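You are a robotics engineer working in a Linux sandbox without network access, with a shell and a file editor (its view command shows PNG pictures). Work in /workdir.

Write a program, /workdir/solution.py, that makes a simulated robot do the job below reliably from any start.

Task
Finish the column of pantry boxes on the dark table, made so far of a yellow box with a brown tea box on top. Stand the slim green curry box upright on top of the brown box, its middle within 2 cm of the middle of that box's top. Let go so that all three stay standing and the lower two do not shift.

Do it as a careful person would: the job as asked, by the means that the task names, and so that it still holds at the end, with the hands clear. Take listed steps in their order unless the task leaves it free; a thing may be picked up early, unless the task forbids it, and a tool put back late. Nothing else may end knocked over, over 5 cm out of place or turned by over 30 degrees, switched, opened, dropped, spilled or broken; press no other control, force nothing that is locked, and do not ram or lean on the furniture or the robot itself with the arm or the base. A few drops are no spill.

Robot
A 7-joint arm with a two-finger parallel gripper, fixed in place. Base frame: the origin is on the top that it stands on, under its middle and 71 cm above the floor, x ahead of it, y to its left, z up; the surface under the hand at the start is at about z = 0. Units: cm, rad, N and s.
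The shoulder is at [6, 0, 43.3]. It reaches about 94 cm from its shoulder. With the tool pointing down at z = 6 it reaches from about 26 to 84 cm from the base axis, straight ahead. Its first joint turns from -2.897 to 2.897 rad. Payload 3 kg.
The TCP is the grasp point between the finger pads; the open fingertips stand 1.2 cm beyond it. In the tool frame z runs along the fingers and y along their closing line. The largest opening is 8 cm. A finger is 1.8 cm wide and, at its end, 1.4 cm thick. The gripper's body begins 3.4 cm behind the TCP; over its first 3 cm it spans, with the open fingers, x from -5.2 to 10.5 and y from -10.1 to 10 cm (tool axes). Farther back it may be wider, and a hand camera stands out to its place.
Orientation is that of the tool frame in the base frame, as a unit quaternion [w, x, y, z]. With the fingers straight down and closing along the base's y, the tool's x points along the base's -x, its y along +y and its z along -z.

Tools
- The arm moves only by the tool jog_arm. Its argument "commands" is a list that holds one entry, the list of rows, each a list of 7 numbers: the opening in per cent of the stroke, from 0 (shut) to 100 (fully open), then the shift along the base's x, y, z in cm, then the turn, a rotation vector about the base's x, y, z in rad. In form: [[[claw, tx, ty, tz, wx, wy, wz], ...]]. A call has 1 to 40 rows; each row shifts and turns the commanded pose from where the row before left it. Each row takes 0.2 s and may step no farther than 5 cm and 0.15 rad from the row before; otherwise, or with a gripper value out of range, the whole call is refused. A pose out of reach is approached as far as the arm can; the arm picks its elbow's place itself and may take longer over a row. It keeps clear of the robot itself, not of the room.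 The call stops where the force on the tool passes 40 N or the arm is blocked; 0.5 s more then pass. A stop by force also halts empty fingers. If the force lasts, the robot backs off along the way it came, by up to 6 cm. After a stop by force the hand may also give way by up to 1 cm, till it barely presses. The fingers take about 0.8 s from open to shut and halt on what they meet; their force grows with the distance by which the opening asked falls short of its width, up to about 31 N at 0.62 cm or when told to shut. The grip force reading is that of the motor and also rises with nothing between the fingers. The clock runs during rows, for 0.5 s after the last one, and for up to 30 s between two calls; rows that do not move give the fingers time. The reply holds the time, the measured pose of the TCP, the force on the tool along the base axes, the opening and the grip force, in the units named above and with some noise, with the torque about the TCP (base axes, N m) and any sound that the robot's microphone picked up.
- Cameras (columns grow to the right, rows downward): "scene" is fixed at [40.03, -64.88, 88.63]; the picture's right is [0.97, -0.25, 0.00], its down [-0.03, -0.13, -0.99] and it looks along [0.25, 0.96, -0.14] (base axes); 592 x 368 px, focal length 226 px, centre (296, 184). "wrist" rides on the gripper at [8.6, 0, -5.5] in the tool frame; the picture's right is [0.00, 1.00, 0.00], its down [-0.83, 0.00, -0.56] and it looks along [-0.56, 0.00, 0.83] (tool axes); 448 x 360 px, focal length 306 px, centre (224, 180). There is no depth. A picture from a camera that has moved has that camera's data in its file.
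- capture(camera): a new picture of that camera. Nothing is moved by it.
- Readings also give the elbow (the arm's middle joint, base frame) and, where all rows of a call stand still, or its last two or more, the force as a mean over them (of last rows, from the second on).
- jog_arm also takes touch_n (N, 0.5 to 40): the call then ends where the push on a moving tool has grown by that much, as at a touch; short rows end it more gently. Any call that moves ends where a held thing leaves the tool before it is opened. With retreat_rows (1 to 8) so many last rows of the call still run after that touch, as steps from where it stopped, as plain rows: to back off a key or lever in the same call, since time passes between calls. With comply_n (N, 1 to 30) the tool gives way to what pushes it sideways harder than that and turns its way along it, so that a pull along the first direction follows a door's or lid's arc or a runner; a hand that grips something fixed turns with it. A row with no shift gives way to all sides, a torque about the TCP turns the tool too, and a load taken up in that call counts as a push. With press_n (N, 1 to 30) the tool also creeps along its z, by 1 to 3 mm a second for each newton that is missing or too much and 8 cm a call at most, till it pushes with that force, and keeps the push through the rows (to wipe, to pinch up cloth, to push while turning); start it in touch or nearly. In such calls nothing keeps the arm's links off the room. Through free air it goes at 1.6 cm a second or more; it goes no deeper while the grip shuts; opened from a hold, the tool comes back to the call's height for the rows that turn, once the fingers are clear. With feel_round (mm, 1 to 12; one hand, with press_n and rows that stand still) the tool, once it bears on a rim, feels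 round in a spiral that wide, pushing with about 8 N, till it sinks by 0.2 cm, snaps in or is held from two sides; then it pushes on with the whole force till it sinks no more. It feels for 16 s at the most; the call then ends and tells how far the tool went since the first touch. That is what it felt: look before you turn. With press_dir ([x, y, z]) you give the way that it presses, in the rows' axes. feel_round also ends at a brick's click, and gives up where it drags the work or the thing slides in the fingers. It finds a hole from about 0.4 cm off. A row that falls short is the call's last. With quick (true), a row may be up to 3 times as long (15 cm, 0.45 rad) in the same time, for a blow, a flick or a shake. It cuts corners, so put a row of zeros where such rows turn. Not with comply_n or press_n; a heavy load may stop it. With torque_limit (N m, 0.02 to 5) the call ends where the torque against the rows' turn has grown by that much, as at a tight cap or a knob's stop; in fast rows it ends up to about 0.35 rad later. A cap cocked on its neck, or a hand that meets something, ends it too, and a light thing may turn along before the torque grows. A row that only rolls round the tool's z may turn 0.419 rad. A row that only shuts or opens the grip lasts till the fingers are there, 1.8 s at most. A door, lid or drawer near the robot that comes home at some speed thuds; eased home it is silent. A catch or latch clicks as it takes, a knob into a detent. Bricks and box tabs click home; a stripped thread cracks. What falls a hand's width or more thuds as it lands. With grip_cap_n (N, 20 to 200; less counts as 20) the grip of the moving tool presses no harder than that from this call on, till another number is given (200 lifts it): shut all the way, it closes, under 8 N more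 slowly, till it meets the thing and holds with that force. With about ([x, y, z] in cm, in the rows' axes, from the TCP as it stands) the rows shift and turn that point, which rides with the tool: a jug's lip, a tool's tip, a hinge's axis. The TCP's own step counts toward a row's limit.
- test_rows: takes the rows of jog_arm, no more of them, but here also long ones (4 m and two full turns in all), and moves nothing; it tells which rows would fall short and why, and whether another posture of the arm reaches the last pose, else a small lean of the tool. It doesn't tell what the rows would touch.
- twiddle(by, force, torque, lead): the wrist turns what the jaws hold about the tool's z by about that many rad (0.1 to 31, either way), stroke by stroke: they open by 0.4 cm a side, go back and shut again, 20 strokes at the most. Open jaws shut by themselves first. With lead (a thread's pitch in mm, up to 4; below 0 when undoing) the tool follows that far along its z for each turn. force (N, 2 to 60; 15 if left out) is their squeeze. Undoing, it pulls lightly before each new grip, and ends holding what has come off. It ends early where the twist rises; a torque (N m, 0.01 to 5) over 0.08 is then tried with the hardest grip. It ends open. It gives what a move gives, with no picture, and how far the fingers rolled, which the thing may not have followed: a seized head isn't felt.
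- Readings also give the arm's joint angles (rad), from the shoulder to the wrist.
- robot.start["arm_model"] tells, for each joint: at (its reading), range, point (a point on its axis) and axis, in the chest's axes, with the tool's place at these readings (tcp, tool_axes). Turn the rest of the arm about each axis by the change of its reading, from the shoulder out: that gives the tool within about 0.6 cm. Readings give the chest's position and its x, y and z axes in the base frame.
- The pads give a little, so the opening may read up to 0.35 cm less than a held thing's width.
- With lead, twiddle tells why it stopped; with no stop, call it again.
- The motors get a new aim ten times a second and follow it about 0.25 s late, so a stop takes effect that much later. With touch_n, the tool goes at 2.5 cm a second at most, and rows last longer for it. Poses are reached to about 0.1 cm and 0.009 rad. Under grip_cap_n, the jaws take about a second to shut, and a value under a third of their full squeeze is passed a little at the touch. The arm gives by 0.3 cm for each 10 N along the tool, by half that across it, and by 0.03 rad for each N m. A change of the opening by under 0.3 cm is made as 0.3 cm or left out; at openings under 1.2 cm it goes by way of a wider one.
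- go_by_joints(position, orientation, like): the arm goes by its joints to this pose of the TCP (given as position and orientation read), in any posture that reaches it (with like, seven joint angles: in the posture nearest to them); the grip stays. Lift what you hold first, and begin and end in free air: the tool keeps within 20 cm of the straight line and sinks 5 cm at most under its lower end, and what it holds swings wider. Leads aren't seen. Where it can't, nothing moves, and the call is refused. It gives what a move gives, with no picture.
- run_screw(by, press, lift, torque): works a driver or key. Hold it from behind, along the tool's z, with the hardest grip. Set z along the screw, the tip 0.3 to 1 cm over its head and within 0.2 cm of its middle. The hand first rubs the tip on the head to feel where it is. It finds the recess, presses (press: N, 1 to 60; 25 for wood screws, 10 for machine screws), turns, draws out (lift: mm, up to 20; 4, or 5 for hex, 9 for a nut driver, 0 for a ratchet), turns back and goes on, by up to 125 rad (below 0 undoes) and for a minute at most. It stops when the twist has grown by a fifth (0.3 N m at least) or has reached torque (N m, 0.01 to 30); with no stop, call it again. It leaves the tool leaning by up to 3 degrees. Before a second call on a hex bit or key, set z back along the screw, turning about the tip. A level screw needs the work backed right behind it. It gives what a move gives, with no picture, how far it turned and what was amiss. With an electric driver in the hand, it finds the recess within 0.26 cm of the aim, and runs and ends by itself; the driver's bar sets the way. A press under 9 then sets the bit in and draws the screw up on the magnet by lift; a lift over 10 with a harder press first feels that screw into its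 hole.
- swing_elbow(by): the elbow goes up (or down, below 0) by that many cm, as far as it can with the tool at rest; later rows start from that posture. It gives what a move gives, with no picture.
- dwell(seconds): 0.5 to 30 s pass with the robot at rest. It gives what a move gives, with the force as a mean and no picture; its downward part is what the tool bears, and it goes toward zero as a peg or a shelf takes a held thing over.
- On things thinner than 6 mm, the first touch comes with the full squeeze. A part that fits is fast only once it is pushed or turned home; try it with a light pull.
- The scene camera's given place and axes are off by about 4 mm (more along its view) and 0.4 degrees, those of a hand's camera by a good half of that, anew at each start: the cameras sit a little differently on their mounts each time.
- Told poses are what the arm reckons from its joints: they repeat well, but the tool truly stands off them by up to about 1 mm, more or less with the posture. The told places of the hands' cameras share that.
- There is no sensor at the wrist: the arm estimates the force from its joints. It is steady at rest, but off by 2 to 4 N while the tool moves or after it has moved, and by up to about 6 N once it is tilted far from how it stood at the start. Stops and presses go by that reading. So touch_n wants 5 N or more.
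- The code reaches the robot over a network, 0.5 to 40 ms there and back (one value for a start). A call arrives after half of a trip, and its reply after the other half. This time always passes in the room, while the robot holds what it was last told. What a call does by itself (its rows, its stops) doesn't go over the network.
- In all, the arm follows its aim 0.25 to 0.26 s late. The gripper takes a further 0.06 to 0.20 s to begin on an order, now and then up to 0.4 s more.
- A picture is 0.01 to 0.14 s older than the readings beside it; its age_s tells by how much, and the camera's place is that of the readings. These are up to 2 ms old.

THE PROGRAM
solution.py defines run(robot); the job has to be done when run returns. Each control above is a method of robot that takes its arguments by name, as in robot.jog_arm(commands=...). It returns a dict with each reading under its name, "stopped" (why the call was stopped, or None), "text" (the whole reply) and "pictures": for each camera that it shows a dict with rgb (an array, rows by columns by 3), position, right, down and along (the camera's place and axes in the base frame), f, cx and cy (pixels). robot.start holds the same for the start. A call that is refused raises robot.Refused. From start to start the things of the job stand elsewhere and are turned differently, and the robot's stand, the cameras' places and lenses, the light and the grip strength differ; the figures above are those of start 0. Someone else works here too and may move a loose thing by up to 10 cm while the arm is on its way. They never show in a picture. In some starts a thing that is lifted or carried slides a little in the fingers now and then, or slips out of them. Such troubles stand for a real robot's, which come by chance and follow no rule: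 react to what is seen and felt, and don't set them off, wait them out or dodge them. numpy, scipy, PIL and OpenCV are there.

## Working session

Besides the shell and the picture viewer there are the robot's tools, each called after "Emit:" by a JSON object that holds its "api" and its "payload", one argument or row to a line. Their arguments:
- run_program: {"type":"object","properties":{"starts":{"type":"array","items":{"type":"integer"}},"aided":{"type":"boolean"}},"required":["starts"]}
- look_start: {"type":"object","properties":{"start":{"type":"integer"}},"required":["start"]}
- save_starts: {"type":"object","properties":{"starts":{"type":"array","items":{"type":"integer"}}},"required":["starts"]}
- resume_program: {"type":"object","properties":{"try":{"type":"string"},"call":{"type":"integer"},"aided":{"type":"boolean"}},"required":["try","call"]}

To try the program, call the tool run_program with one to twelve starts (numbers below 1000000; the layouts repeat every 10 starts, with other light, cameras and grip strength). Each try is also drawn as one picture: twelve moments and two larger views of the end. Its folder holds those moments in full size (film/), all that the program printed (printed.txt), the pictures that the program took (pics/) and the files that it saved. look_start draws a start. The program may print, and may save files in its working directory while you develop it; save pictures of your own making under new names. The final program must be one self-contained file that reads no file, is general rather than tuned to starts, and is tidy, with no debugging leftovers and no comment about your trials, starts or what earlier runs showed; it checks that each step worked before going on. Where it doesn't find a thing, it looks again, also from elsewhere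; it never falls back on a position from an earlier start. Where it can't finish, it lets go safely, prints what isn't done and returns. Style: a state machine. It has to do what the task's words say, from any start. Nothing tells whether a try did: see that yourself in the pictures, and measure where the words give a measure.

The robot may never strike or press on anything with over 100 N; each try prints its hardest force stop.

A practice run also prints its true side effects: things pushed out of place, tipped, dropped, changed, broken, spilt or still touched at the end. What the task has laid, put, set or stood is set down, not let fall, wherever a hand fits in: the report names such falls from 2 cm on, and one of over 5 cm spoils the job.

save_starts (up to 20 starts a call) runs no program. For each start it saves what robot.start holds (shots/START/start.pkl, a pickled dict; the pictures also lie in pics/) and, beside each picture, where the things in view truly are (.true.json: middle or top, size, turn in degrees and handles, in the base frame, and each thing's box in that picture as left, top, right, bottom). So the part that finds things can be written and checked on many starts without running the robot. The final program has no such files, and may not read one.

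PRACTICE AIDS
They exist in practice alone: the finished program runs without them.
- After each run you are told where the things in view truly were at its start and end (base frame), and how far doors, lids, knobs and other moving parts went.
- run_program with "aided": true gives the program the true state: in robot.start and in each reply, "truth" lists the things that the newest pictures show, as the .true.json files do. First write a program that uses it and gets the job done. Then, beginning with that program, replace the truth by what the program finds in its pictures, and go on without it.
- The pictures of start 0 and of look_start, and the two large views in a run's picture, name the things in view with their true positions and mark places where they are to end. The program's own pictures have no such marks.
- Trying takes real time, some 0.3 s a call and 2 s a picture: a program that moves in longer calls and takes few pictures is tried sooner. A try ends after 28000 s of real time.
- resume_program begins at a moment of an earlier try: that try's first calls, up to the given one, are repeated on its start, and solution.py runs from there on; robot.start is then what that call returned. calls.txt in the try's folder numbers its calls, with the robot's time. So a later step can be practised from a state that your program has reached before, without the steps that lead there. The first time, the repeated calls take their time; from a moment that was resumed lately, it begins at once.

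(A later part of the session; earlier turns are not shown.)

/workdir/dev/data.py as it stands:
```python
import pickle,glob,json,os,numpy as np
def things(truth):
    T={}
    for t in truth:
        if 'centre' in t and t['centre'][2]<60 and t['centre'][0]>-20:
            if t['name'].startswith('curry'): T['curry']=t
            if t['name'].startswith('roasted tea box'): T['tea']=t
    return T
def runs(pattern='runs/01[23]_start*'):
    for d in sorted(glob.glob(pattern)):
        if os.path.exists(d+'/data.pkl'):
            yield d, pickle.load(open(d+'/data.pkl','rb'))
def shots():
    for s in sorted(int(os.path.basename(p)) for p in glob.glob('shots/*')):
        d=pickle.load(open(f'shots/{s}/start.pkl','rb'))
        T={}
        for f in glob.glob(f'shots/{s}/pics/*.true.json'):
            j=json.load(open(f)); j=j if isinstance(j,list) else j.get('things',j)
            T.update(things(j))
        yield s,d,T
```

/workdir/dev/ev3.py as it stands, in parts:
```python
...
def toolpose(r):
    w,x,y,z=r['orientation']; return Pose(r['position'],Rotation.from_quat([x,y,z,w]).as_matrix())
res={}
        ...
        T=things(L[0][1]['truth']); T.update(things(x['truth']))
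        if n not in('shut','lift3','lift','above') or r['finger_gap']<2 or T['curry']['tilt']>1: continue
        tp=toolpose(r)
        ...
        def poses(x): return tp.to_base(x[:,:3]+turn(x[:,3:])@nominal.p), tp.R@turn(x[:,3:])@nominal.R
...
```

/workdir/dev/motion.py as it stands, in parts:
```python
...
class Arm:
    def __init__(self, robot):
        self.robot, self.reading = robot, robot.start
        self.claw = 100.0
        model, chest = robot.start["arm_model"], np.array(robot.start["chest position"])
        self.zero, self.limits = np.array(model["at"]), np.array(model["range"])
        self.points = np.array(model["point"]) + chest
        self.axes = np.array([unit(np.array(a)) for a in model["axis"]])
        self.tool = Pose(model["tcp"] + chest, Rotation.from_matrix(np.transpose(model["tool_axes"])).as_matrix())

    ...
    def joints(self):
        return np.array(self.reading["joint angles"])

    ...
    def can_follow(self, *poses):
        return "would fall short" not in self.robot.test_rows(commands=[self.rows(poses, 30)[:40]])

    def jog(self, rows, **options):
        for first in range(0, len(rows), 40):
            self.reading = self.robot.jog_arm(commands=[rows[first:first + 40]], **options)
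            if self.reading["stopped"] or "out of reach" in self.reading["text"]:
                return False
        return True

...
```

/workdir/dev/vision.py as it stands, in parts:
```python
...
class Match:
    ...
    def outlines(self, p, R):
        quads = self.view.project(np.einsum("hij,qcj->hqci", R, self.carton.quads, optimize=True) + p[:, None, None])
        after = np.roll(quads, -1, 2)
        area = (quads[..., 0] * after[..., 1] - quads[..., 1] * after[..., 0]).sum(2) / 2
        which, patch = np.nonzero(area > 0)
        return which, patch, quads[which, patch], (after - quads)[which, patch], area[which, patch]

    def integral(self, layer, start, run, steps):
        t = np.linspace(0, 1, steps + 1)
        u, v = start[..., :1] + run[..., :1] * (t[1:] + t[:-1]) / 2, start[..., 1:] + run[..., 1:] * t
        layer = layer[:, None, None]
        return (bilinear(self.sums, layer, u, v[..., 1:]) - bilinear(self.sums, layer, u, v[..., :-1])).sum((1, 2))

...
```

```bash
cd /workdir && mkdir -p src && cat > src/a_base.py <<'EOF'
"""Stand the green curry box upright on the brown tea box that tops the column.

The three boxes are found by fitting models of them to the camera pictures. A state machine
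(class Job) picks the curry box up, sets it down by touch and checks the outcome of each step.
Lengths are in cm and angles in rad; poses are in the base frame unless said otherwise.
"""
import itertools
from collections import Counter, namedtuple

import cv2
import numpy as np
from scipy.spatial.transform import Rotation

X, Y, Z = np.eye(3)

# Width, thickness and height of the boxes, and the levels they stand on.
CURRY = np.array([8.0, 2.8, 16.0])
TEA = np.array([7.5, 6.0, 12.0])
BARLEY = np.array([11.0, 6.0, 15.0])
TABLE = 0.0
COLUMN_TOP = TABLE + BARLEY[2] + TEA[2]

DOWN = np.diag([-1.0, 1.0, -1.0])
STROKE = 8.0
CAMERA_AT = np.array([8.6, 0.0, -5.5])
CAMERA_LEAN = np.radians(34.0)

# Postures that lead the forearm out from behind the robot's own mast.
ROUND_THE_MAST = np.array([[0.51, -1.38, 1.14, 2.33, 0.83, 1.47, 1.76],
                           [1.40, -0.86, 0.74, 1.86, 0.48, 2.02, 1.74],
                           [1.97, -1.10, 0.37, 1.57, 0.55, 1.91, 1.61],
                           [1.22, -0.56, -0.06, 0.85, 0.55, 1.68, 1.43],
                           [0.90, -0.10, 0.20, 1.80, 0.03, 1.45, 1.10]])


class Trouble(Exception):
    """The job cannot be finished."""


class Dropped(Exception):
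    """The curry box is no longer between the fingers."""


# ---------------------------------------------------------------- geometry

def turn(vector):
    return Rotation.from_rotvec(vector).as_matrix()


def turn_between(a, b):
    return Rotation.from_matrix(b @ a.T).as_rotvec()


def unit(v):
    return v / max(np.linalg.norm(v), 1e-9)


def level(v):
    return v * (1, 1, 0)


class Pose:
    """A position p and a rotation matrix R."""

    def __init__(self, p=(0, 0, 0), R=np.eye(3)):
        self.p, self.R = np.array(p, float), np.array(R, float)

    def __matmul__(self, other):
        return Pose(self.p + self.R @ other.p, self.R @ other.R)

    def inverse(self):
        return Pose(-self.R.T @ self.p, self.R.T)

    def shifted(self, by):
        return Pose(self.p + by, self.R)

    def backed(self, by):
        return self.shifted(-by * self.R[:, 2])

    def raised_to(self, z):
        return self.shifted(max(0, z - self.p[2]) * Z)

    def toward(self, other, share):
        return Pose(self.p + share * (other.p - self.p), turn(share * turn_between(self.R, other.R)) @ self.R)

    def to_base(self, points):
        return points @ self.R.T + self.p

    def to_local(self, points):
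        return (points - self.p) @ self.R


def sweep(*poses):
    """Poses at close intervals along the straight ways from each pose to the next."""
    steps = [poses[0]]
    for a, b in zip(poses, poses[1:]):
        n = int(1 + np.linalg.norm(b.p - a.p) / 2 + np.linalg.norm(turn_between(a.R, b.R)) / 0.15)
        steps += [a.toward(b, k / n) for k in range(1, n + 1)]
    return steps


class Box:
    def __init__(self, pose, size):
        self.pose, self.half = pose, np.array(size, float) / 2

    @staticmethod
    def spanning(low, high):
        return Box(Pose(np.add(low, high) / 2), np.subtract(high, low))

    def carried_by(self, frame):
        return Box(frame @ self.pose, 2 * self.half)

    def corners(self):
        return self.pose.to_base(np.array(list(itertools.product((-1, 1), repeat=3))) * self.half)

    def skin(self, step=1.0):
        axes = [np.linspace(-h, h, int(np.ceil(2 * h / step)) + 1) for h in self.half]
        grid = np.stack(np.meshgrid(*axes), -1).reshape(-1, 3)
        return self.pose.to_base(grid[np.isclose(np.abs(grid), self.half).any(1)])

    def distance(self, points):
        out = np.abs(self.pose.to_local(points)) - self.half
        return np.linalg.norm(np.maximum(out, 0), axis=-1) + np.minimum(out.max(-1), 0)


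def clearance(points, poses, obstacles):
    """Least distance from the obstacles of points that ride with the tool through these poses."""
    points = np.vstack([pose.to_base(points) for pose in poses])
    return min((box.distance(points).min() for box in obstacles), default=np.inf)


def apart(a, b):
    """How far the corners of the curry box lie apart in two poses."""
    return np.linalg.norm(Box(a, CURRY).corners() - Box(b, CURRY).corners(), axis=1).max()


# ---------------------------------------------------------------- the arm

# Points on the outside of the gripper's body, its camera and the last link, in the tool frame.
HAND = np.vstack([Box.spanning(*span).skin(1.3) for span in (
    ((-2.0, -10.3, -6.0), (2.0, 10.3, -3.4)),
    ((-2.6, -10.4, -13.0), (2.6, 10.4, -6.0)),
    ((-3.2, -6.0, -13.0), (3.2, 6.0, -7.0)),
    ((-5.3, -2.0, -9.2), (-2.0, 2.0, -4.8)),
    ((2.0, -0.8, -10.5), (8.0, 0.8, -7.2)),
    ((7.6, -1.6, -9.2), (11.4, 1.6, -5.3)),
    ((-3.5, -9.2, -16.3), (3.5, 0.0, -11.5)))]
    + [[4.4 * np.cos(a), 4.4 * np.sin(a), z] for a in np.arange(0, 6.28, 0.3) for z in np.arange(-11.3, -28, -2)])


def fingers(gap):
    return [Box(Pose((0, side * (gap + thick) / 2, z)), (wide, thick, long))
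            for side in (-1, 1) for wide, thick, z, long in ((1.8, 1.4, 0.1, 2.2), (2.1, 2.6, -2.3, 2.6))]


def finger_points(gap):
    return np.vstack([part.skin() for part in fingers(gap)])


def pointing(heading, lean=0.0):
    """Fingers down, leant about their closing line with the camera going up, then turned about the vertical."""
    return turn(heading * Z) @ turn(lean * Y) @ DOWN


def lookout(target, distance, heading, slant):
    """The tool pose from which the wrist camera looks at the target, slanted that much from straight down."""
    R = pointing(heading, CAMERA_LEAN - slant)
    along = R @ (-np.sin(CAMERA_LEAN), 0, np.cos(CAMERA_LEAN))
    return Pose(target - distance * along - R @ CAMERA_AT, R)


class Arm:
    def __init__(self, robot):
        self.robot, self.reading = robot, robot.start
        self.claw = 100.0
        model, chest = robot.start["arm_model"], np.array(robot.start["chest position"])
        self.zero, self.limits = np.array(model["at"]), np.array(model["range"])
        self.points = np.array(model["point"]) + chest
        self.axes = np.array([unit(np.array(axis)) for axis in model["axis"]])
        self.tool = Pose(model["tcp"] + chest, Rotation.from_matrix(np.transpose(model["tool_axes"])).as_matrix())

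    @property
    def pose(self):
        w, x, y, z = self.reading["orientation"]
        return Pose(self.reading["position"], Rotation.from_quat([x, y, z, w]).as_matrix())

    @property
    def joints(self):
        return np.array(self.reading["joint angles"])

    @property
    def gap(self):
        return self.reading["finger_gap"]

    def forward(self, joints):
        """The tool pose, and a point and an axis for each joint."""
        p, R, points, axes = np.zeros(3), np.eye(3), [], []
        for point, axis, spin in zip(self.points, self.axes, turn(self.axes * (joints - self.zero)[:, None])):
            points.append(p + R @ point)
            axes.append(R @ axis)
            p, R = p + R @ (point - spin @ point), R @ spin
        return Pose(p, R) @ self.tool, np.array(points), np.array(axes)

    def posture(self, pose, seed):
        """Joint angles near the seed that reach the pose well inside their ranges, or None."""
        low, high = self.limits[:, 0] + 0.15, self.limits[:, 1] - 0.15
        low[3] = 0.6
        joints = np.clip(seed, low, high)
        for _ in range(50):
            tool, points, axes = self.forward(joints)
            error = np.r_[(pose.p - tool.p) / 30, turn_between(tool.R, pose.R)]
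            if np.linalg.norm(error) < 3e-3:
                return joints
            J = np.vstack([np.cross(axes, tool.p - points).T / 30, axes.T])
            room = np.clip(np.minimum(joints - low, high - joints) / 0.5, 0.05, 1) * (1, 1, 0.3, 1, 1, 1, 1)
            step = room * (J.T @ np.linalg.solve((J * room) @ J.T + 1e-3 * np.eye(6), error))
            joints = np.clip(joints + step * min(1, 0.3 / np.abs(step).max()), low, high)
        return None

    def postures(self, poses, obstacles):
        """One elbow-up posture after the other through the poses, the forearm clear of the obstacles; or None."""
        azimuth = np.arctan2(poses[0].p[1], poses[0].p[0])
        roll = azimuth - np.arctan2(poses[0].R[1, 1], poses[0].R[0, 1]) + np.pi / 2
        for wrist in sorted(roll + 2 * np.pi * np.arange(-1, 2), key=lambda a: abs(a - self.limits[6].mean()))[:2]:
            chain = [np.array([azimuth, 0.3, 0.0, 1.7, 0.0, 1.2, wrist])]
            for pose in poses:
                joints = self.posture(pose, chain[-1])
                if joints is None or self.forearm_room(joints, obstacles) < 0.5:
                    break
                chain.append(joints)
            else:
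                return chain[1:]
        return None

    def forearm_room(self, joints, obstacles):
        points = self.forward(joints)[1]
        line = np.linspace(points[3], points[5], 8)
        return min(clearance(line, [Pose()], obstacles), line[:, 2].min() - TABLE - 6) - 6

    def rows(self, poses, step):
        rows, here = [], self.pose
        for pose in poses:
            shift, spin = pose.p - here.p, turn_between(here.R, pose.R)
            n = int(np.ceil(max(0.5, np.linalg.norm(shift) / step, np.linalg.norm(spin) / min(0.14, step / 25))))
            rows += [[self.claw, *(shift / n).tolist(), *(spin / n).tolist()]] * n
            here = pose
        return rows

    def can_follow(self, *poses):
        return "would fall short" not in self.robot.test_rows(commands=[self.rows(poses, 30)[:40]])

    def jog(self, rows, **options):
        """True if all rows ran."""
        for first in range(0, len(rows), 40):
            self.reading = self.robot.jog_arm(commands=[rows[first:first + 40]], **options)
            if self.reading["stopped"] or "out of reach" in self.reading["text"]:
                return False
        return True

    def move(self, *poses, step=3.0, **options):
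        """Go straight through the poses, step cm to a row, and come to rest."""
        return self.jog(self.rows(poses + poses[-1:], step), **options)

    def grip(self, gap):
        self.claw = float(np.clip(100 * gap / STROKE, 0, 100))
        self.jog([[self.claw, 0, 0, 0, 0, 0, 0]] * 2)

    def swing_to(self, joints):
        """Go by the joints, in stages short enough for the way to be known."""
        start = self.joints
        n = int(np.ceil((np.abs(joints - start) / (0.5, 0.5, 0.5, 0.5, 0.5, 0.5, 1.2)).max()))
        for k in range(1, n + 1):
            like = start + (joints - start) * k / n
            tool = self.forward(like)[0]
            x, y, z, w = Rotation.from_matrix(tool.R).as_quat().tolist()
            try:
                self.reading = self.robot.go_by_joints(position=tool.p.tolist(), orientation=[w, x, y, z],
                                                       like=like.tolist())
            except self.robot.Refused:
                return False
            if self.reading["stopped"]:
                return False
        return True
EOF
python - <<'EOF'
import pickle,numpy as np,types,time
exec(open('/workdir/src/a_base.py').read())
np.set_printoptions(suppress=True,precision=2,linewidth=170)
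d=pickle.load(open('/workdir/shots/0/start.pkl','rb'))
arm=Arm(types.SimpleNamespace(start=d))
t,p,a=arm.forward(arm.joints); print(p, t.to_local(p)[3:], d['elbow'], len(HAND))
for h in (0,1.5,3.14,-1.5):
  for pos in ((30,55,50),(26,75,13),(26,75,30),(12,65,36)):
    t0=time.time(); c=arm.postures([Pose(pos,pointing(h))],[]); print(h,pos,c,round(time.time()-t0,3))
EOF
```

```text
[[  6.03   0.    43.31]
 [  6.03   0.    43.31]
 [ -0.92 -11.76  71.81]
 [  3.82  -6.    75.34]
 [ 27.83  25.05  74.07]
 [ 27.83  25.05  74.07]
 [ 33.11  32.09  63.37]] [[ 29.24 -38.13 -21.94]
 [  5.28  -7.04 -20.69]
 [  5.28  -7.04 -20.69]
 [ -0.01   0.   -10.  ]] [3.8, -6.02, 75.29] 1433
0 (30, 55, 50) [array([ 1.15,  0.12,  0.01,  1.74, -0.  ,  1.28,  1.16])] 0.004
0 (26, 75, 13) [array([ 1.31,  1.16,  0.01,  1.  , -0.01,  0.98,  1.31])] 0.006
0 (26, 75, 30) [array([ 1.3 ,  0.9 ,  0.01,  1.02, -0.01,  1.21,  1.31])] 0.005
0 (12, 65, 36) [array([ 1.47,  0.38,  0.01,  1.74, -0.01,  1.02,  1.48])] 0.004
1.5 (30, 55, 50) [array([ 1.15,  0.12,  0.01,  1.74, -0.  ,  1.28, -0.34])] 0.003
1.5 (26, 75, 13) [array([ 1.31,  1.16,  0.01,  1.  , -0.01,  0.98, -0.19])] 0.005
1.5 (26, 75, 30) [array([ 1.31,  0.9 ,  0.01,  1.02, -0.01,  1.21, -0.19])] 0.005
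1.5 (12, 65, 36) [array([ 1.47,  0.38,  0.01,  1.74, -0.01,  1.02, -0.02])] 0.003
3.14 (30, 55, 50) [array([ 1.15,  0.12,  0.01,  1.74, -0.  ,  1.28, -1.98])] 0.003
3.14 (26, 75, 13) [array([ 1.31,  1.16,  0.01,  1.  , -0.01,  0.98, -1.83])] 0.005
3.14 (26, 75, 30) [array([ 1.31,  0.9 ,  0.01,  1.02, -0.01,  1.21, -1.83])] 0.005
3.14 (12, 65, 36) [array([ 1.47,  0.38,  0.01,  1.74, -0.01,  1.02, -1.66])] 0.004
-1.5 (30, 55, 50) [array([ 0.25,  0.21,  0.99,  1.73, -0.18,  1.3 , -3.5 ])] 0.031
-1.5 (26, 75, 13) [array([ 1.32,  1.16, -0.01,  1.  ,  0.01,  0.98, -3.48])] 0.006
-1.5 (26, 75, 30) [array([ 1.31,  0.9 , -0.01,  1.02,  0.01,  1.21, -3.48])] 0.006
-1.5 (12, 65, 36) [array([ 1.48,  0.38, -0.  ,  1.74,  0.  ,  1.02, -3.3 ])] 0.004
```

```bash
cd /workdir && cat > src/b_vision.py <<'EOF'


# ---------------------------------------------------------------- pictures and box models

def ramp(x, zero, one):
    return np.clip((x - zero) / (one - zero), 0, 1)


def bilinear(table, layer, u, v):
    u, v = np.clip(u, 0, table.shape[2] - 1.001), np.clip(v, 0, table.shape[1] - 1.001)
    i, j = v.astype(int), u.astype(int)
    a, b, flat, row = v - i, u - j, table.ravel(), table.shape[2]
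    k = (layer * table.shape[1] + i) * row + j
    return (1 - a) * ((1 - b) * flat[k] + b * flat[k + 1]) + a * ((1 - b) * flat[k + row] + b * flat[k + row + 1])


class Carton:
    """What a box looks like: six faces of one colour, with pale patches printed on them.

    A patch is (axis of its face, side, its span along the next axis, its span along the one after),
    in halves of the box's size.
    """

    def __init__(self, size, colour, prints):
        self.size, self.colour = size, colour
        faces = [(axis, side, (-1, 1), (-1, 1)) for axis in range(3) for side in (-1, 1)]
        self.quads = np.array([self.quad(*patch) for patch in faces + prints])
        self.printed = np.arange(len(self.quads)) >= len(faces)

    def quad(self, axis, side, first, second):
        corners = np.zeros((4, 3))
        corners[:, axis] = side
        corners[:, (axis + 1) % 3] = np.array(first)[[0, 1, 1, 0]]
        corners[:, (axis + 2) % 3] = np.array(second)[[0, 0, 1, 1]]
        return corners[::-side] * self.size / 2


BANDS_AND_LABELS = [(0, -1, (-1, 1), (0.85, 1)), (0, 1, (-1, 1), (0.85, 1)), (2, 1, (0.85, 1), (-1, 1)),
                    (1, -1, (-0.25, 0.88), (-0.87, 0.87)), (1, -1, (-0.85, -0.4), (-0.5, 0.5))]
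CURRY_BOX = Carton(CURRY, "green", BANDS_AND_LABELS + [(1, 1, (0, 0.46), (-0.68, 0.68)), (1, 1, (-0.6, -0.18), (-1, 1))])
TEA_BOX = Carton(TEA, "brown", BANDS_AND_LABELS + [(1, 1, (-0.08, 1), (-1, 1))])
BARLEY_BOX = Carton(BARLEY, "yellow", BANDS_AND_LABELS + [(1, 1, (-0.08, 1), (-1, 1))])


class View:
    """One picture: its camera, how green, brown, yellow or pale each pixel is, and its edges."""

    def __init__(self, picture, hand=()):
        self.pose = Pose(picture["position"], np.transpose([picture[k] for k in ("right", "down", "along")]))
        self.f, self.centre = picture["f"], np.array([picture["cx"], picture["cy"]])
        rgb = cv2.GaussianBlur(np.float32(picture["rgb"]) / 255, (0, 0), 0.7)
        hue, sat, val = cv2.split(cv2.cvtColor(rgb, cv2.COLOR_RGB2HSV))
        lit = ramp(val, 0.04, 0.08)
        self.colour = {"green": ramp(hue, 58, 70) * ramp(hue, 125, 108) * ramp(sat, 0.16, 0.34) * lit,
                       "brown": ramp(hue, 6, 12) * ramp(hue, 37, 32) * ramp(sat, 0.38, 0.52) * lit,
                       "yellow": ramp(hue, 34, 39) * ramp(hue, 62, 55) * ramp(sat, 0.36, 0.48) * lit}
        self.pale = ramp(val, 0.25, 0.45) * ramp(sat, 0.5, 0.35)
        self.hand = self.cover(hand)
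        gx, gy = (cv2.Sobel(np.log(rgb + 0.1), cv2.CV_32F, *order) / 8 for order in ((1, 0), (0, 1)))
        self.edges = np.pad([(gx * gx).mean(2), (gx * gy).mean(2), (gy * gy).mean(2)], ((0, 0), (1, 1), (1, 1)))

    def project(self, points):
        local = self.pose.to_local(points)
        return self.centre + self.f * local[..., :2] / np.maximum(local[..., 2:], 0.5)

    def cover(self, boxes):
        """The pixels that these boxes may hide."""
        mask = np.zeros(self.pale.shape, np.uint8)
        for box in boxes:
            points = box.skin(2.0)
            points = points[self.pose.to_local(points)[:, 2] > 1]
            if len(points) > 2:
                cv2.fillConvexPoly(mask, cv2.convexHull(self.project(points).astype(np.int32)), 1)
        return cv2.dilate(mask, np.ones((7, 7))) > 0

    def shows_near(self, colour, points):
        """Which of the points have some of that colour around them in the picture."""
        near = np.pad(cv2.blur(self.colour[colour], (61, 61)), 1)
        return bilinear(near[None], 0, *(self.project(points).T + 0.5)) > 0.01


class Match:
    """Scores poses of one carton in one view, by the colours inside its faces and the edges around them."""

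    def __init__(self, view, carton, occluders=()):
        self.view, self.carton = view, carton
        colour, pale = view.colour[carton.colour], view.pale
        plain = colour + (1 - colour) * (0.8 * pale - 1)
        printed = (1 - colour) * (0.8 * pale - 0.4) - 0.8 * colour
        clear = ~(view.cover(occluders) | view.hand) | (colour > 0.5)
        layers = np.array([plain, printed - plain, np.ones_like(plain)]) * clear
        self.sums = np.array([cv2.integral(layer, sdepth=cv2.CV_64F) for layer in layers])

    def outlines(self, p, R):
        """The patches that face the camera: pose index, whether printed, corners and sides in pixels."""
        quads = self.view.project(np.einsum("hij,qcj->hqci", R, self.carton.quads, optimize=True) + p[:, None, None])
        sides = np.roll(quads, -1, 2) - quads
        which, patch = np.nonzero((quads[..., 0] * sides[..., 1] - quads[..., 1] * sides[..., 0]).sum(2) > 0)
        return which, self.carton.printed[patch], quads[which, patch], sides[which, patch]

    def inside(self, layer, corners, sides, steps):
        """Sum of a layer within each outline, from its summed-area table."""
        t = np.linspace(0, 1, steps + 1)
        u, v = corners[..., :1] + sides[..., :1] * (t[1:] + t[:-1]) / 2, corners[..., 1:] + sides[..., 1:] * t
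        layer = np.reshape(layer, (-1, 1, 1)).astype(int)
        return (bilinear(self.sums, layer, u, v[..., 1:]) - bilinear(self.sums, layer, u, v[..., :-1])).sum((1, 2))

    def along(self, corners, sides, steps):
        """How many pixels of each outline lie on an edge that runs its way."""
        t = (np.arange(steps) + 0.5) / steps
        du, dv = sides[..., :1], sides[..., 1:]
        xx, xy, yy = (bilinear(self.view.edges, k, corners[..., :1] + du * t + 0.5, corners[..., 1:] + dv * t + 0.5)
                      for k in range(3))
        length = np.hypot(du, dv) + 1e-6
        across = np.sqrt(np.maximum(xx * dv * dv - 2 * xy * du * dv + yy * du * du, 0)) / length
        return (across / (across + 0.04) * length).sum((1, 2)) / steps

    def score(self, p, R, edge_weight=0):
        steps = 12 if edge_weight else 5
        which, printed, corners, sides = self.outlines(p, R)
        total = self.inside(printed, corners, sides, steps)
        if edge_weight:
            total += edge_weight * np.where(printed, 0.3, 1) * self.along(corners, sides, steps)
        return np.bincount(which, total, len(p))

    def support(self, pose):
        """How well colours and edges bear the pose out (1 at best), and the share of the box that is in view."""
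        _, printed, corners, sides = self.outlines(pose.p[None], pose.R[None])
        seen = self.inside(2, corners, sides, 12)
        area = (corners[..., 0] * sides[..., 1] - corners[..., 1] * sides[..., 0]).sum(1) / 2
        colours = self.inside(printed, corners, sides, 12).sum() / max(seen @ np.where(printed, -0.6, 1), 1)
        edges = self.along(corners, sides, 24)[~printed].sum() / max(np.linalg.norm(sides[~printed], axis=2).sum(), 1)
        return colours, edges, seen[~printed].sum() / max(area[~printed].sum(), 1)


# ---------------------------------------------------------------- finding the boxes

Sighting = namedtuple("Sighting", "pose colours edges in_view")

PLACES = np.array([(x, y) for x in range(-100, 101, 2) for y in range(-100, 101, 2) if 20 < np.hypot(x, y) < 105], float)
HALF_TURNS = [np.diag(signs) for signs in ((1, 1, 1), (-1, -1, 1), (1, -1, -1), (-1, 1, -1))]
UPRIGHT, ON_EDGE, FLAT = np.eye(3), turn(Y * np.pi / 2), turn(X * np.pi / 2)


def climb(score, start, spread, rounds=6, count=120):
    """Maximise a score by sampling ever more closely around the best tries."""
    random = np.random.default_rng(0)
    best, mean, cov = np.array(start, float), np.array(start, float), np.diag(np.square(spread))
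    for _ in range(rounds):
        tries = np.vstack([best, random.multivariate_normal(mean, cov, count)])
        elite = tries[np.argsort(-score(tries))[:count // 8]]
        cov = 0.25 * cov + 0.75 * (elite - mean).T @ (elite - mean) / len(elite)
        best, mean = elite[0], elite.mean(0)
    return best


def score_of(score, pose, edge_weight=0):
    return score(pose.p[None], pose.R[None], edge_weight)[0]


def slide_to_fit(score, pose, spread, edge_weight=0, count=120):
    """The best pose that a shift on the level and a turn about the vertical make of this one."""
    def poses(x):
        return pose.p + level(x), turn(x[:, 2:] * Z) @ pose.R
    p, R = poses(climb(lambda x: score(*poses(x), edge_weight), np.zeros(3), spread * np.array([1, 1, 0.2]), 6, count)[None])
    return Pose(p[0], R[0])


def scan(score, view, colour, z, rest, flips, places=PLACES):
    """Rough poses of a box that rests that way with its middle at height z, one for each way round."""
    places = np.c_[places, np.full(len(places), z)]
    places = places[view.shows_near(colour, places)]
    if not len(places):
        return []
    turns = turn(np.outer(np.arange(6) * np.pi / 6, Z)) @ rest
    p, R = np.repeat(places, len(turns), 0), np.tile(turns, (len(places), 1, 1))
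    best = [np.argmax(score(p, R @ flip)) for flip in flips]
    return [slide_to_fit(score, Pose(p[k], R[k] @ flip), 1.0) for k, flip in zip(best, flips)]


def column_of(tea):
    """The tea box at that pose and the barley box under it."""
    return [Box(tea, TEA), Box(tea.shifted(-Z * (TEA[2] + BARLEY[2]) / 2), BARLEY)]


def find_column(view, known=None, occluders=()):
    """The best sighting of a brown box on a yellow one, or None. Its pose is the brown box's."""
    tea, barley = Match(view, TEA_BOX, occluders), Match(view, BARLEY_BOX, occluders)

    def score(p, R, edge_weight=0):
        return tea.score(p, R, edge_weight) + barley.score(p - Z * (TEA[2] + BARLEY[2]) / 2, R, edge_weight)

    poses = scan(score, view, "brown", COLUMN_TOP - TEA[2] / 2, UPRIGHT, HALF_TURNS[:2]) + [known] * (known is not None)
    if not poses:
        return None
    pose = max((slide_to_fit(score, pose, 0.5, 12, 200) for pose in poses), key=lambda pose: score_of(score, pose, 12))
    pose = slide_to_fit(tea.score, pose, 0.3, 12)
    return Sighting(pose, *tea.support(pose))


def find_curry(view, tea=None, known=None):
    """The best sighting of the curry box, standing or lying on the table or on the column, or None."""
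    match = Match(view, CURRY_BOX, column_of(tea) if tea else ())
    if known:
        pose = slide_to_fit(match.score, slide_to_fit(match.score, known, 0.7), 0.3, 4)
        sighting = Sighting(pose, *match.support(pose))
        if sighting.colours > 0.7 and apart(pose, known) < 1:
            return sighting
    poses = []
    for rest, flips in ((UPRIGHT, HALF_TURNS[:2]), (ON_EDGE, HALF_TURNS), (FLAT, HALF_TURNS)):
        rise = np.abs(rest[2]) @ CURRY / 2
        poses += scan(match.score, view, "green", TABLE + rise, rest, flips)
        if tea:
            on_top = tea.p[:2] + np.array(list(itertools.product((-2, 0, 2), repeat=2)))
            poses += [pose for pose in scan(match.score, view, "green", COLUMN_TOP + rise, rest, flips, on_top)
                      if np.linalg.norm(level(pose.p - tea.p)) < 5]
    if not poses:
        return None
    pose = slide_to_fit(match.score, max(poses, key=lambda pose: score_of(match.score, pose)), 0.3, 4)
    return Sighting(pose, *match.support(pose))


def find_held(view, tool, hold):
    """A sighting of the curry box, in the tool frame, after it may have slid or swung between the pads."""
    match = Match(view, CURRY_BOX)

    def poses(x):
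        swing = turn(x[:, 3:] * Y)
        return tool.to_base(x[:, :3] + swing @ hold.p), tool.R @ swing @ hold.R

    def fit(swing):
        x = climb(lambda x: match.score(*poses(x)), np.zeros(4), (1.0, 0.3, 1.2, swing), 8, 300)
        x = climb(lambda x: match.score(*poses(x), 4), x, (0.2, 0.1, 0.3, swing / 6), 8, 200)
        p, R = poses(x[None])
        pose = Pose(p[0], R[0])
        return Sighting(tool.inverse() @ pose, *match.support(pose)), score_of(match.score, pose, 4)

    (slid, slid_score), (swung, swung_score) = fit(0.0), fit(0.25)
    return swung if swung_score > slid_score + 0.012 * abs(slid_score) else slid
EOF
cat > dev/lib.py <<'EOF'
import sys,time; sys.path.insert(0,'/workdir/dev')
from data import *
for f in sorted(glob.glob('/workdir/src/[abc]_*.py')): exec(open(f).read())
np.set_printoptions(suppress=True,precision=2,linewidth=170)
def toolpose(r):
    w,x,y,z=r['orientation']; return Pose(r['position'],Rotation.from_quat([x,y,z,w]).as_matrix())
def draw(pic,V,boxes):
    im=pic['rgb'][...,::-1].copy()
    for b in boxes:
        c=V.project(b.corners())
        for i,j in itertools.combinations(range(8),2):
            if bin(i^j).count('1')==1: cv2.line(im,tuple((c[i]*16-8).astype(int)),tuple((c[j]*16-8).astype(int)),(255,0,255) if i&j&1 else (0,0,255),1,cv2.LINE_AA,4)
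    return im
EOF
cat > dev/ev4.py <<'EOF'
exec(open('dev/lib.py').read())
E=[]
for s,d,T in shots():
    if len(T)<2: print(s,'no truth',list(T)); continue
    t0=time.time()
    V=View(d['pictures']['scene'])
    c=find_column(V); g=find_curry(V,None)
    e=np.r_[np.linalg.norm(c.pose.p-T['tea']['centre']),c[1:3],np.linalg.norm(g.pose.p-T['curry']['centre']),g[1:3],time.time()-t0]
    E.append(e)
    if e[0]>8 or e[3]>8: print(s,e,c.pose.p,g.pose.p)
E=np.array(E); print(np.percentile(E,[0,10,50,90,100],axis=0))
EOF
python dev/ev4.py
```

```text
3 [60.53  0.41  0.43  0.5   0.91  0.75  4.83] [39.54 -9.77 21.  ] [22.99 62.71  8.  ]
5 [84.99  0.83  0.23  0.22  0.94  0.85  3.57] [ 69.64 -22.32  21.  ] [18.81 67.24  8.  ]
7 [104.99   0.86   0.38   0.37   0.89   0.82   6.5 ] [101.16 -22.26  21.  ] [25.87 61.49  8.  ]
9 [102.41   0.82   0.36  21.81   0.26   0.19   4.12] [103.13 -21.7   21.  ] [49.72 77.23  1.4 ]
10 [130.25   0.86   0.5    0.25   0.74   0.77   4.08] [ 52.22 -77.38  21.  ] [11.95 64.95  8.  ]
12 [104.11   0.82   0.4    0.64   0.86   0.79   3.39] [103.53 -23.7   21.  ] [25.8  74.34  8.  ]
14 [144.05   0.16   0.26   0.96   0.63   0.78   3.44] [-27.74 -81.97  21.  ] [20.46 64.47  8.  ]
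15 [75.39  0.85  0.17  0.26  0.93  0.8   4.71] [ 45.53 -22.54  21.  ] [18.44 67.    8.  ]
17 [96.48  0.55  0.51  0.11  0.74  0.77  5.02] [-10.11 -39.87  21.  ] [25.54 61.39  8.  ]
18 [122.73   0.59   0.37   1.25   0.71   0.77   5.18] [ 35.45 -72.61  21.  ] [21.6  69.93  8.  ]
19 [54.6   0.19  0.31  0.38  0.84  0.77  3.71] [45.46 -2.37 21.  ] [31.36 67.73  8.  ]
31 [46.09  0.16  0.18  0.53  0.85  0.74  6.61] [66.79 77.76 21.  ] [21.43 56.46  8.  ]
32 [76.05  0.8   0.2   0.93  0.86  0.82  4.94] [ 17.48 -25.02  21.  ] [26.62 74.13  8.  ]
33 [51.02  0.11  0.4   0.78  0.87  0.76  6.28] [74.11 75.64 21.  ] [23.31 61.81  8.  ]
35 [59.56  0.41  0.41  0.25  0.92  0.79  2.73] [32.79 -9.04 21.  ] [18.56 66.95  8.  ]
38 [133.37   0.14   0.44   0.54   0.89   0.75   5.57] [-59.2  -49.15  21.  ] [21.65 68.18  8.  ]
39 [79.93  0.87  0.49  0.71  0.89  0.82  3.79] [ 61.62 -23.41  21.  ] [31.64 68.46  8.  ]
40 [60.37  0.13  0.23  0.78  0.59  0.76  3.93] [84.83 41.95 21.  ] [12.15 64.43  8.  ]
41 [80.45  0.88  0.46  1.02  0.83  0.78  3.55] [ 60.72 -24.35  21.  ] [21.69 55.7   8.  ]
42 [63.73  0.5   0.42  0.33  0.76  0.74  2.34] [ 37.71 -13.27  21.  ] [26.11 74.57  8.  ]
43 [98.11  0.66  0.57  0.72  0.92  0.77  1.98] [ 98.73 -20.01  21.  ] [22.   62.46  8.  ]
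44 [117.23   0.22   0.29   0.99   0.72   0.77   3.31] [ 89.64 -50.92  21.  ] [19.89 63.59  8.  ]
47 [77.96  0.32  0.48  0.4   0.9   0.82  2.63] [75.35 -9.52 21.  ] [25.89 61.61  8.  ]
48 [127.55   0.58   0.31   0.57   0.71   0.77   3.12] [ 42.68 -76.92  21.  ] [21.95 68.15  8.  ]
49 [86.5   0.38  0.26  0.88  0.91  0.84  2.53] [ 79.13 -21.2   21.  ] [31.86 67.56  8.  ]
51 [76.8   0.84  0.31  0.41  0.84  0.79  1.49] [ 13.49 -25.    21.  ] [21.7  57.05  8.  ]
53 [70.88  0.45  0.42  0.17  0.9   0.75  3.16] [ -0.6  -13.94  21.  ] [22.75 62.46  8.  ]
57 [91.25  0.73  0.5   0.3   0.89  0.81  4.66] [ 82.51 -20.84  21.  ] [25.25 61.33  8.  ]
59 [60.12  0.39  0.47  0.71  0.82  0.73 11.12] [39.09 -9.42 21.  ] [30.43 67.79  8.  ]
63 [71.81  0.7   0.21  0.79  0.95  0.87  3.21] [ 15.82 -20.4   21.  ] [23.03 63.02  8.  ]
64 [102.11   0.76   0.24   1.85   0.53   0.77   5.01] [ -2.85 -46.68  21.  ] [17.68 64.18  8.  ]
66 [135.64   0.59   0.2    0.89   0.64   0.78   4.2 ] [ 77.38 -77.09  21.  ] [17.93 60.69  8.  ]
68 [128.79   0.76   0.22   0.63   0.77   0.76   7.74] [ 46.12 -77.77  21.  ] [22.18 68.2   8.  ]
71 [100.09   0.26   0.43   2.78   0.27   0.76   7.09] [ -5.02 -43.77  21.  ] [23.27 59.12  8.  ]
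73 [84.49  0.72  0.36  0.45  0.93  0.83  6.58] [ 77.67 -19.75  21.  ] [23.15 62.36  8.  ]
75 [117.11  -0.98   0.03   0.74   0.92   0.85   3.78] [ 58.64 -62.18  21.  ] [19.07 67.77  8.  ]
77 [72.63  0.09  0.21  0.12  0.76  0.76  7.38] [  6.77 -20.3   21.  ] [25.52 61.39  8.  ]
78 [69.23  0.84  0.54  0.8   0.88  0.77  3.94] [ 36.91 -18.88  21.  ] [21.01 68.55  8.  ]
79 [81.85  0.85  0.24  0.41  0.89  0.8   7.23] [ 65.89 -23.56  21.  ] [31.16 67.6   8.  ]
81 [59.65  0.42  0.44  0.36  0.84  0.75  5.08] [40.69 -8.69 21.  ] [22.11 56.98  8.  ]
85 [103.98   0.77   0.43   1.     0.93   0.84   8.3 ] [100.79 -21.18  21.  ] [19.02 68.1   8.  ]
87 [62.11  0.33  0.3   0.41  0.87  0.75  2.94] [46.77 -8.17 21.  ] [25.26 61.17  8.  ]
88 [89.18  0.87  0.44  0.77  0.89  0.82  6.4 ] [ 80.44 -23.55  21.  ] [22.56 68.59  8.  ]
89 [103.83   0.88   0.39   0.25   0.86   0.79   7.5 ] [104.14 -22.69  21.  ] [30.97 68.21  8.  ]
91 [50.72  0.08  0.28  0.24  0.83  0.75  7.51] [64.5  87.17 21.  ] [22.14 56.7   8.  ]
93 [59.39  0.41  0.46  0.26  0.87  0.77  9.18] [40.01 -8.54 21.  ] [22.76 62.56  8.  ]
98 [60.67  0.42  0.48  0.86  0.88  0.77  4.69] [40.85 -9.69 21.  ] [22.62 68.95  8.  ]
99 [80.55  0.85  0.18  0.73  0.86  0.8   6.64] [ 61.77 -24.02  21.  ] [31.59 67.47  8.  ]
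100 [118.85   0.27   0.41   0.52   0.65   0.74   5.41] [ 64.55 -62.07  21.  ] [12.39 65.55  8.  ]
102 [59.41  0.42  0.48  0.55  0.82  0.77  6.5 ] [39.7  -8.61 21.  ] [25.92 75.42  8.  ]
103 [72.46  0.14  0.27  1.29  0.9   0.77  2.8 ] [ 22.93 -22.11  21.  ] [23.33 61.17  8.  ]
105 [83.89  0.84  0.16  0.93  0.97  0.84  4.66] [ 63.96 -24.29  21.  ] [19.09 66.42  8.  ]
108 [66.73  0.42  0.43  0.58  0.9   0.83  3.94] [62.15 -8.47 21.  ] [21.51 68.19  8.  ]
[[  0.12  -0.98   0.03   0.1    0.2    0.19   1.4 ]
 [  0.31   0.22   0.23   0.25   0.54   0.75   2.52]
 [ 52.81   0.52   0.51   0.62   0.84   0.78   4.1 ]
 [106.2    0.84   0.82   1.39   0.93   0.84   7.45]
 [144.05   0.88   0.84  21.81   0.97   0.87  11.2 ]]
```

```bash
cd /workdir && python - <<'EOF'
s=open('src/b_vision.py').read()
old=s[s.index('    def shows_near'):s.index('class Match')]
new='''    def shows_near(self, colour, points):
        """Which of the points have some of that colour within a few cm of them in the picture."""
        sums, (u, v) = cv2.integral(self.colour[colour])[None], self.project(points).T
        r = 4 * self.f / np.maximum(self.pose.to_local(points)[:, 2], 5)
        return sum(a * b * bilinear(sums, 0, u + a * r, v + b * r) for a in (-1, 1) for b in (-1, 1)) > 0.15 * r * r


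'''
s=s.replace(old,new)
old=s[s.index('def find_column'):s.index('def find_curry')]
new='''def find_column(view, known=None, occluders=(), places=PLACES):
    """The best sighting of a brown box on a yellow one, or None. Its pose is the brown box's."""
    tea, barley = Match(view, TEA_BOX, occluders), Match(view, BARLEY_BOX, occluders)

    def score(p, R, edge_weight=0):
        upper, lower = tea.score(p, R, edge_weight), barley.score(p - Z * (TEA[2] + BARLEY[2]) / 2, R, edge_weight)
        return upper + lower + 2 * np.minimum(np.minimum(upper, lower), 0)

    poses = scan(score, view, "brown", COLUMN_TOP - TEA[2] / 2, UPRIGHT, HALF_TURNS[:2], places) + [known] * bool(known)
    if not poses:
        return None
    pose = max((slide_to_fit(score, pose, 0.5, 12, 200) for pose in poses), key=lambda pose: score_of(score, pose, 12))
    pose = slide_to_fit(tea.score, pose, 0.3, 12)
    return Sighting(pose, *tea.support(pose))


'''
s=s.replace(old,new)
open('src/b_vision.py','w').write(s)
s=open('dev/ev4.py').read()
s=s.replace("c=find_column(V); g=find_curry(V,None)","g=find_curry(V,None); c=find_column(V,places=PLACES[np.linalg.norm(PLACES-g.pose.p[:2],axis=1)<45])")
open('dev/ev4.py','w').write(s)
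EOF
python dev/ev4.py
```

```text
9 [39.43 -0.04  0.48  0.25  0.84  0.82  1.7 ] [69.02 55.65 21.  ] [30.92 67.82  8.  ]
17 [21.62  0.24  0.5   0.11  0.74  0.77  2.14] [42.93 37.93 21.  ] [25.54 61.39  8.  ]
31 [35.69  0.05  0.22  0.53  0.85  0.74  1.79] [55.39 75.08 21.  ] [21.43 56.46  8.  ]
32 [25.87  0.19  0.48  0.93  0.86  0.82  1.62] [55.22 44.22 21.  ] [26.62 74.13  8.  ]
33 [33.15  0.01  0.2   0.78  0.87  0.76  1.75] [51.17 75.52 21.  ] [23.31 61.81  8.  ]
53 [45.41  0.07  0.27  0.17  0.9   0.75  1.4 ] [54.49 88.24 21.  ] [22.75 62.46  8.  ]
57 [34.71  0.06  0.42  0.3   0.89  0.81  1.82] [59.55 46.6  21.  ] [25.25 61.33  8.  ]
63 [37.39  0.17  0.49  0.79  0.95  0.87  1.8 ] [67.19 46.17 21.  ] [23.03 63.02  8.  ]
67 [15.28  0.47  0.34  0.32  0.89  0.83  2.45] [39.51 45.23 21.  ] [25.82 61.51  8.  ]
79 [35.77 -0.05  0.53  0.41  0.89  0.8   1.9 ] [63.6  62.29 21.  ] [31.16 67.6   8.  ]
89 [33.54 -0.07  0.49  0.25  0.86  0.79  1.71] [60.78 63.32 21.  ] [30.97 68.21  8.  ]
99 [25.73  0.17  0.44  0.73  0.86  0.8   1.64] [55.34 45.58 21.  ] [31.59 67.47  8.  ]
102 [30.63 -0.16  0.65  0.55  0.82  0.77  1.58] [58.4  61.45 21.  ] [25.92 75.42  8.  ]
[[ 0.1  -0.16  0.2   0.1   0.2   0.73  1.3 ]
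 [ 0.21 -0.02  0.5   0.25  0.54  0.76  1.62]
 [ 0.64  0.47  0.8   0.61  0.84  0.79  2.13]
 [25.74  0.63  0.82  1.36  0.93  0.84  2.91]
 [45.41  0.78  0.84  2.78  0.97  0.87  3.58]]
```

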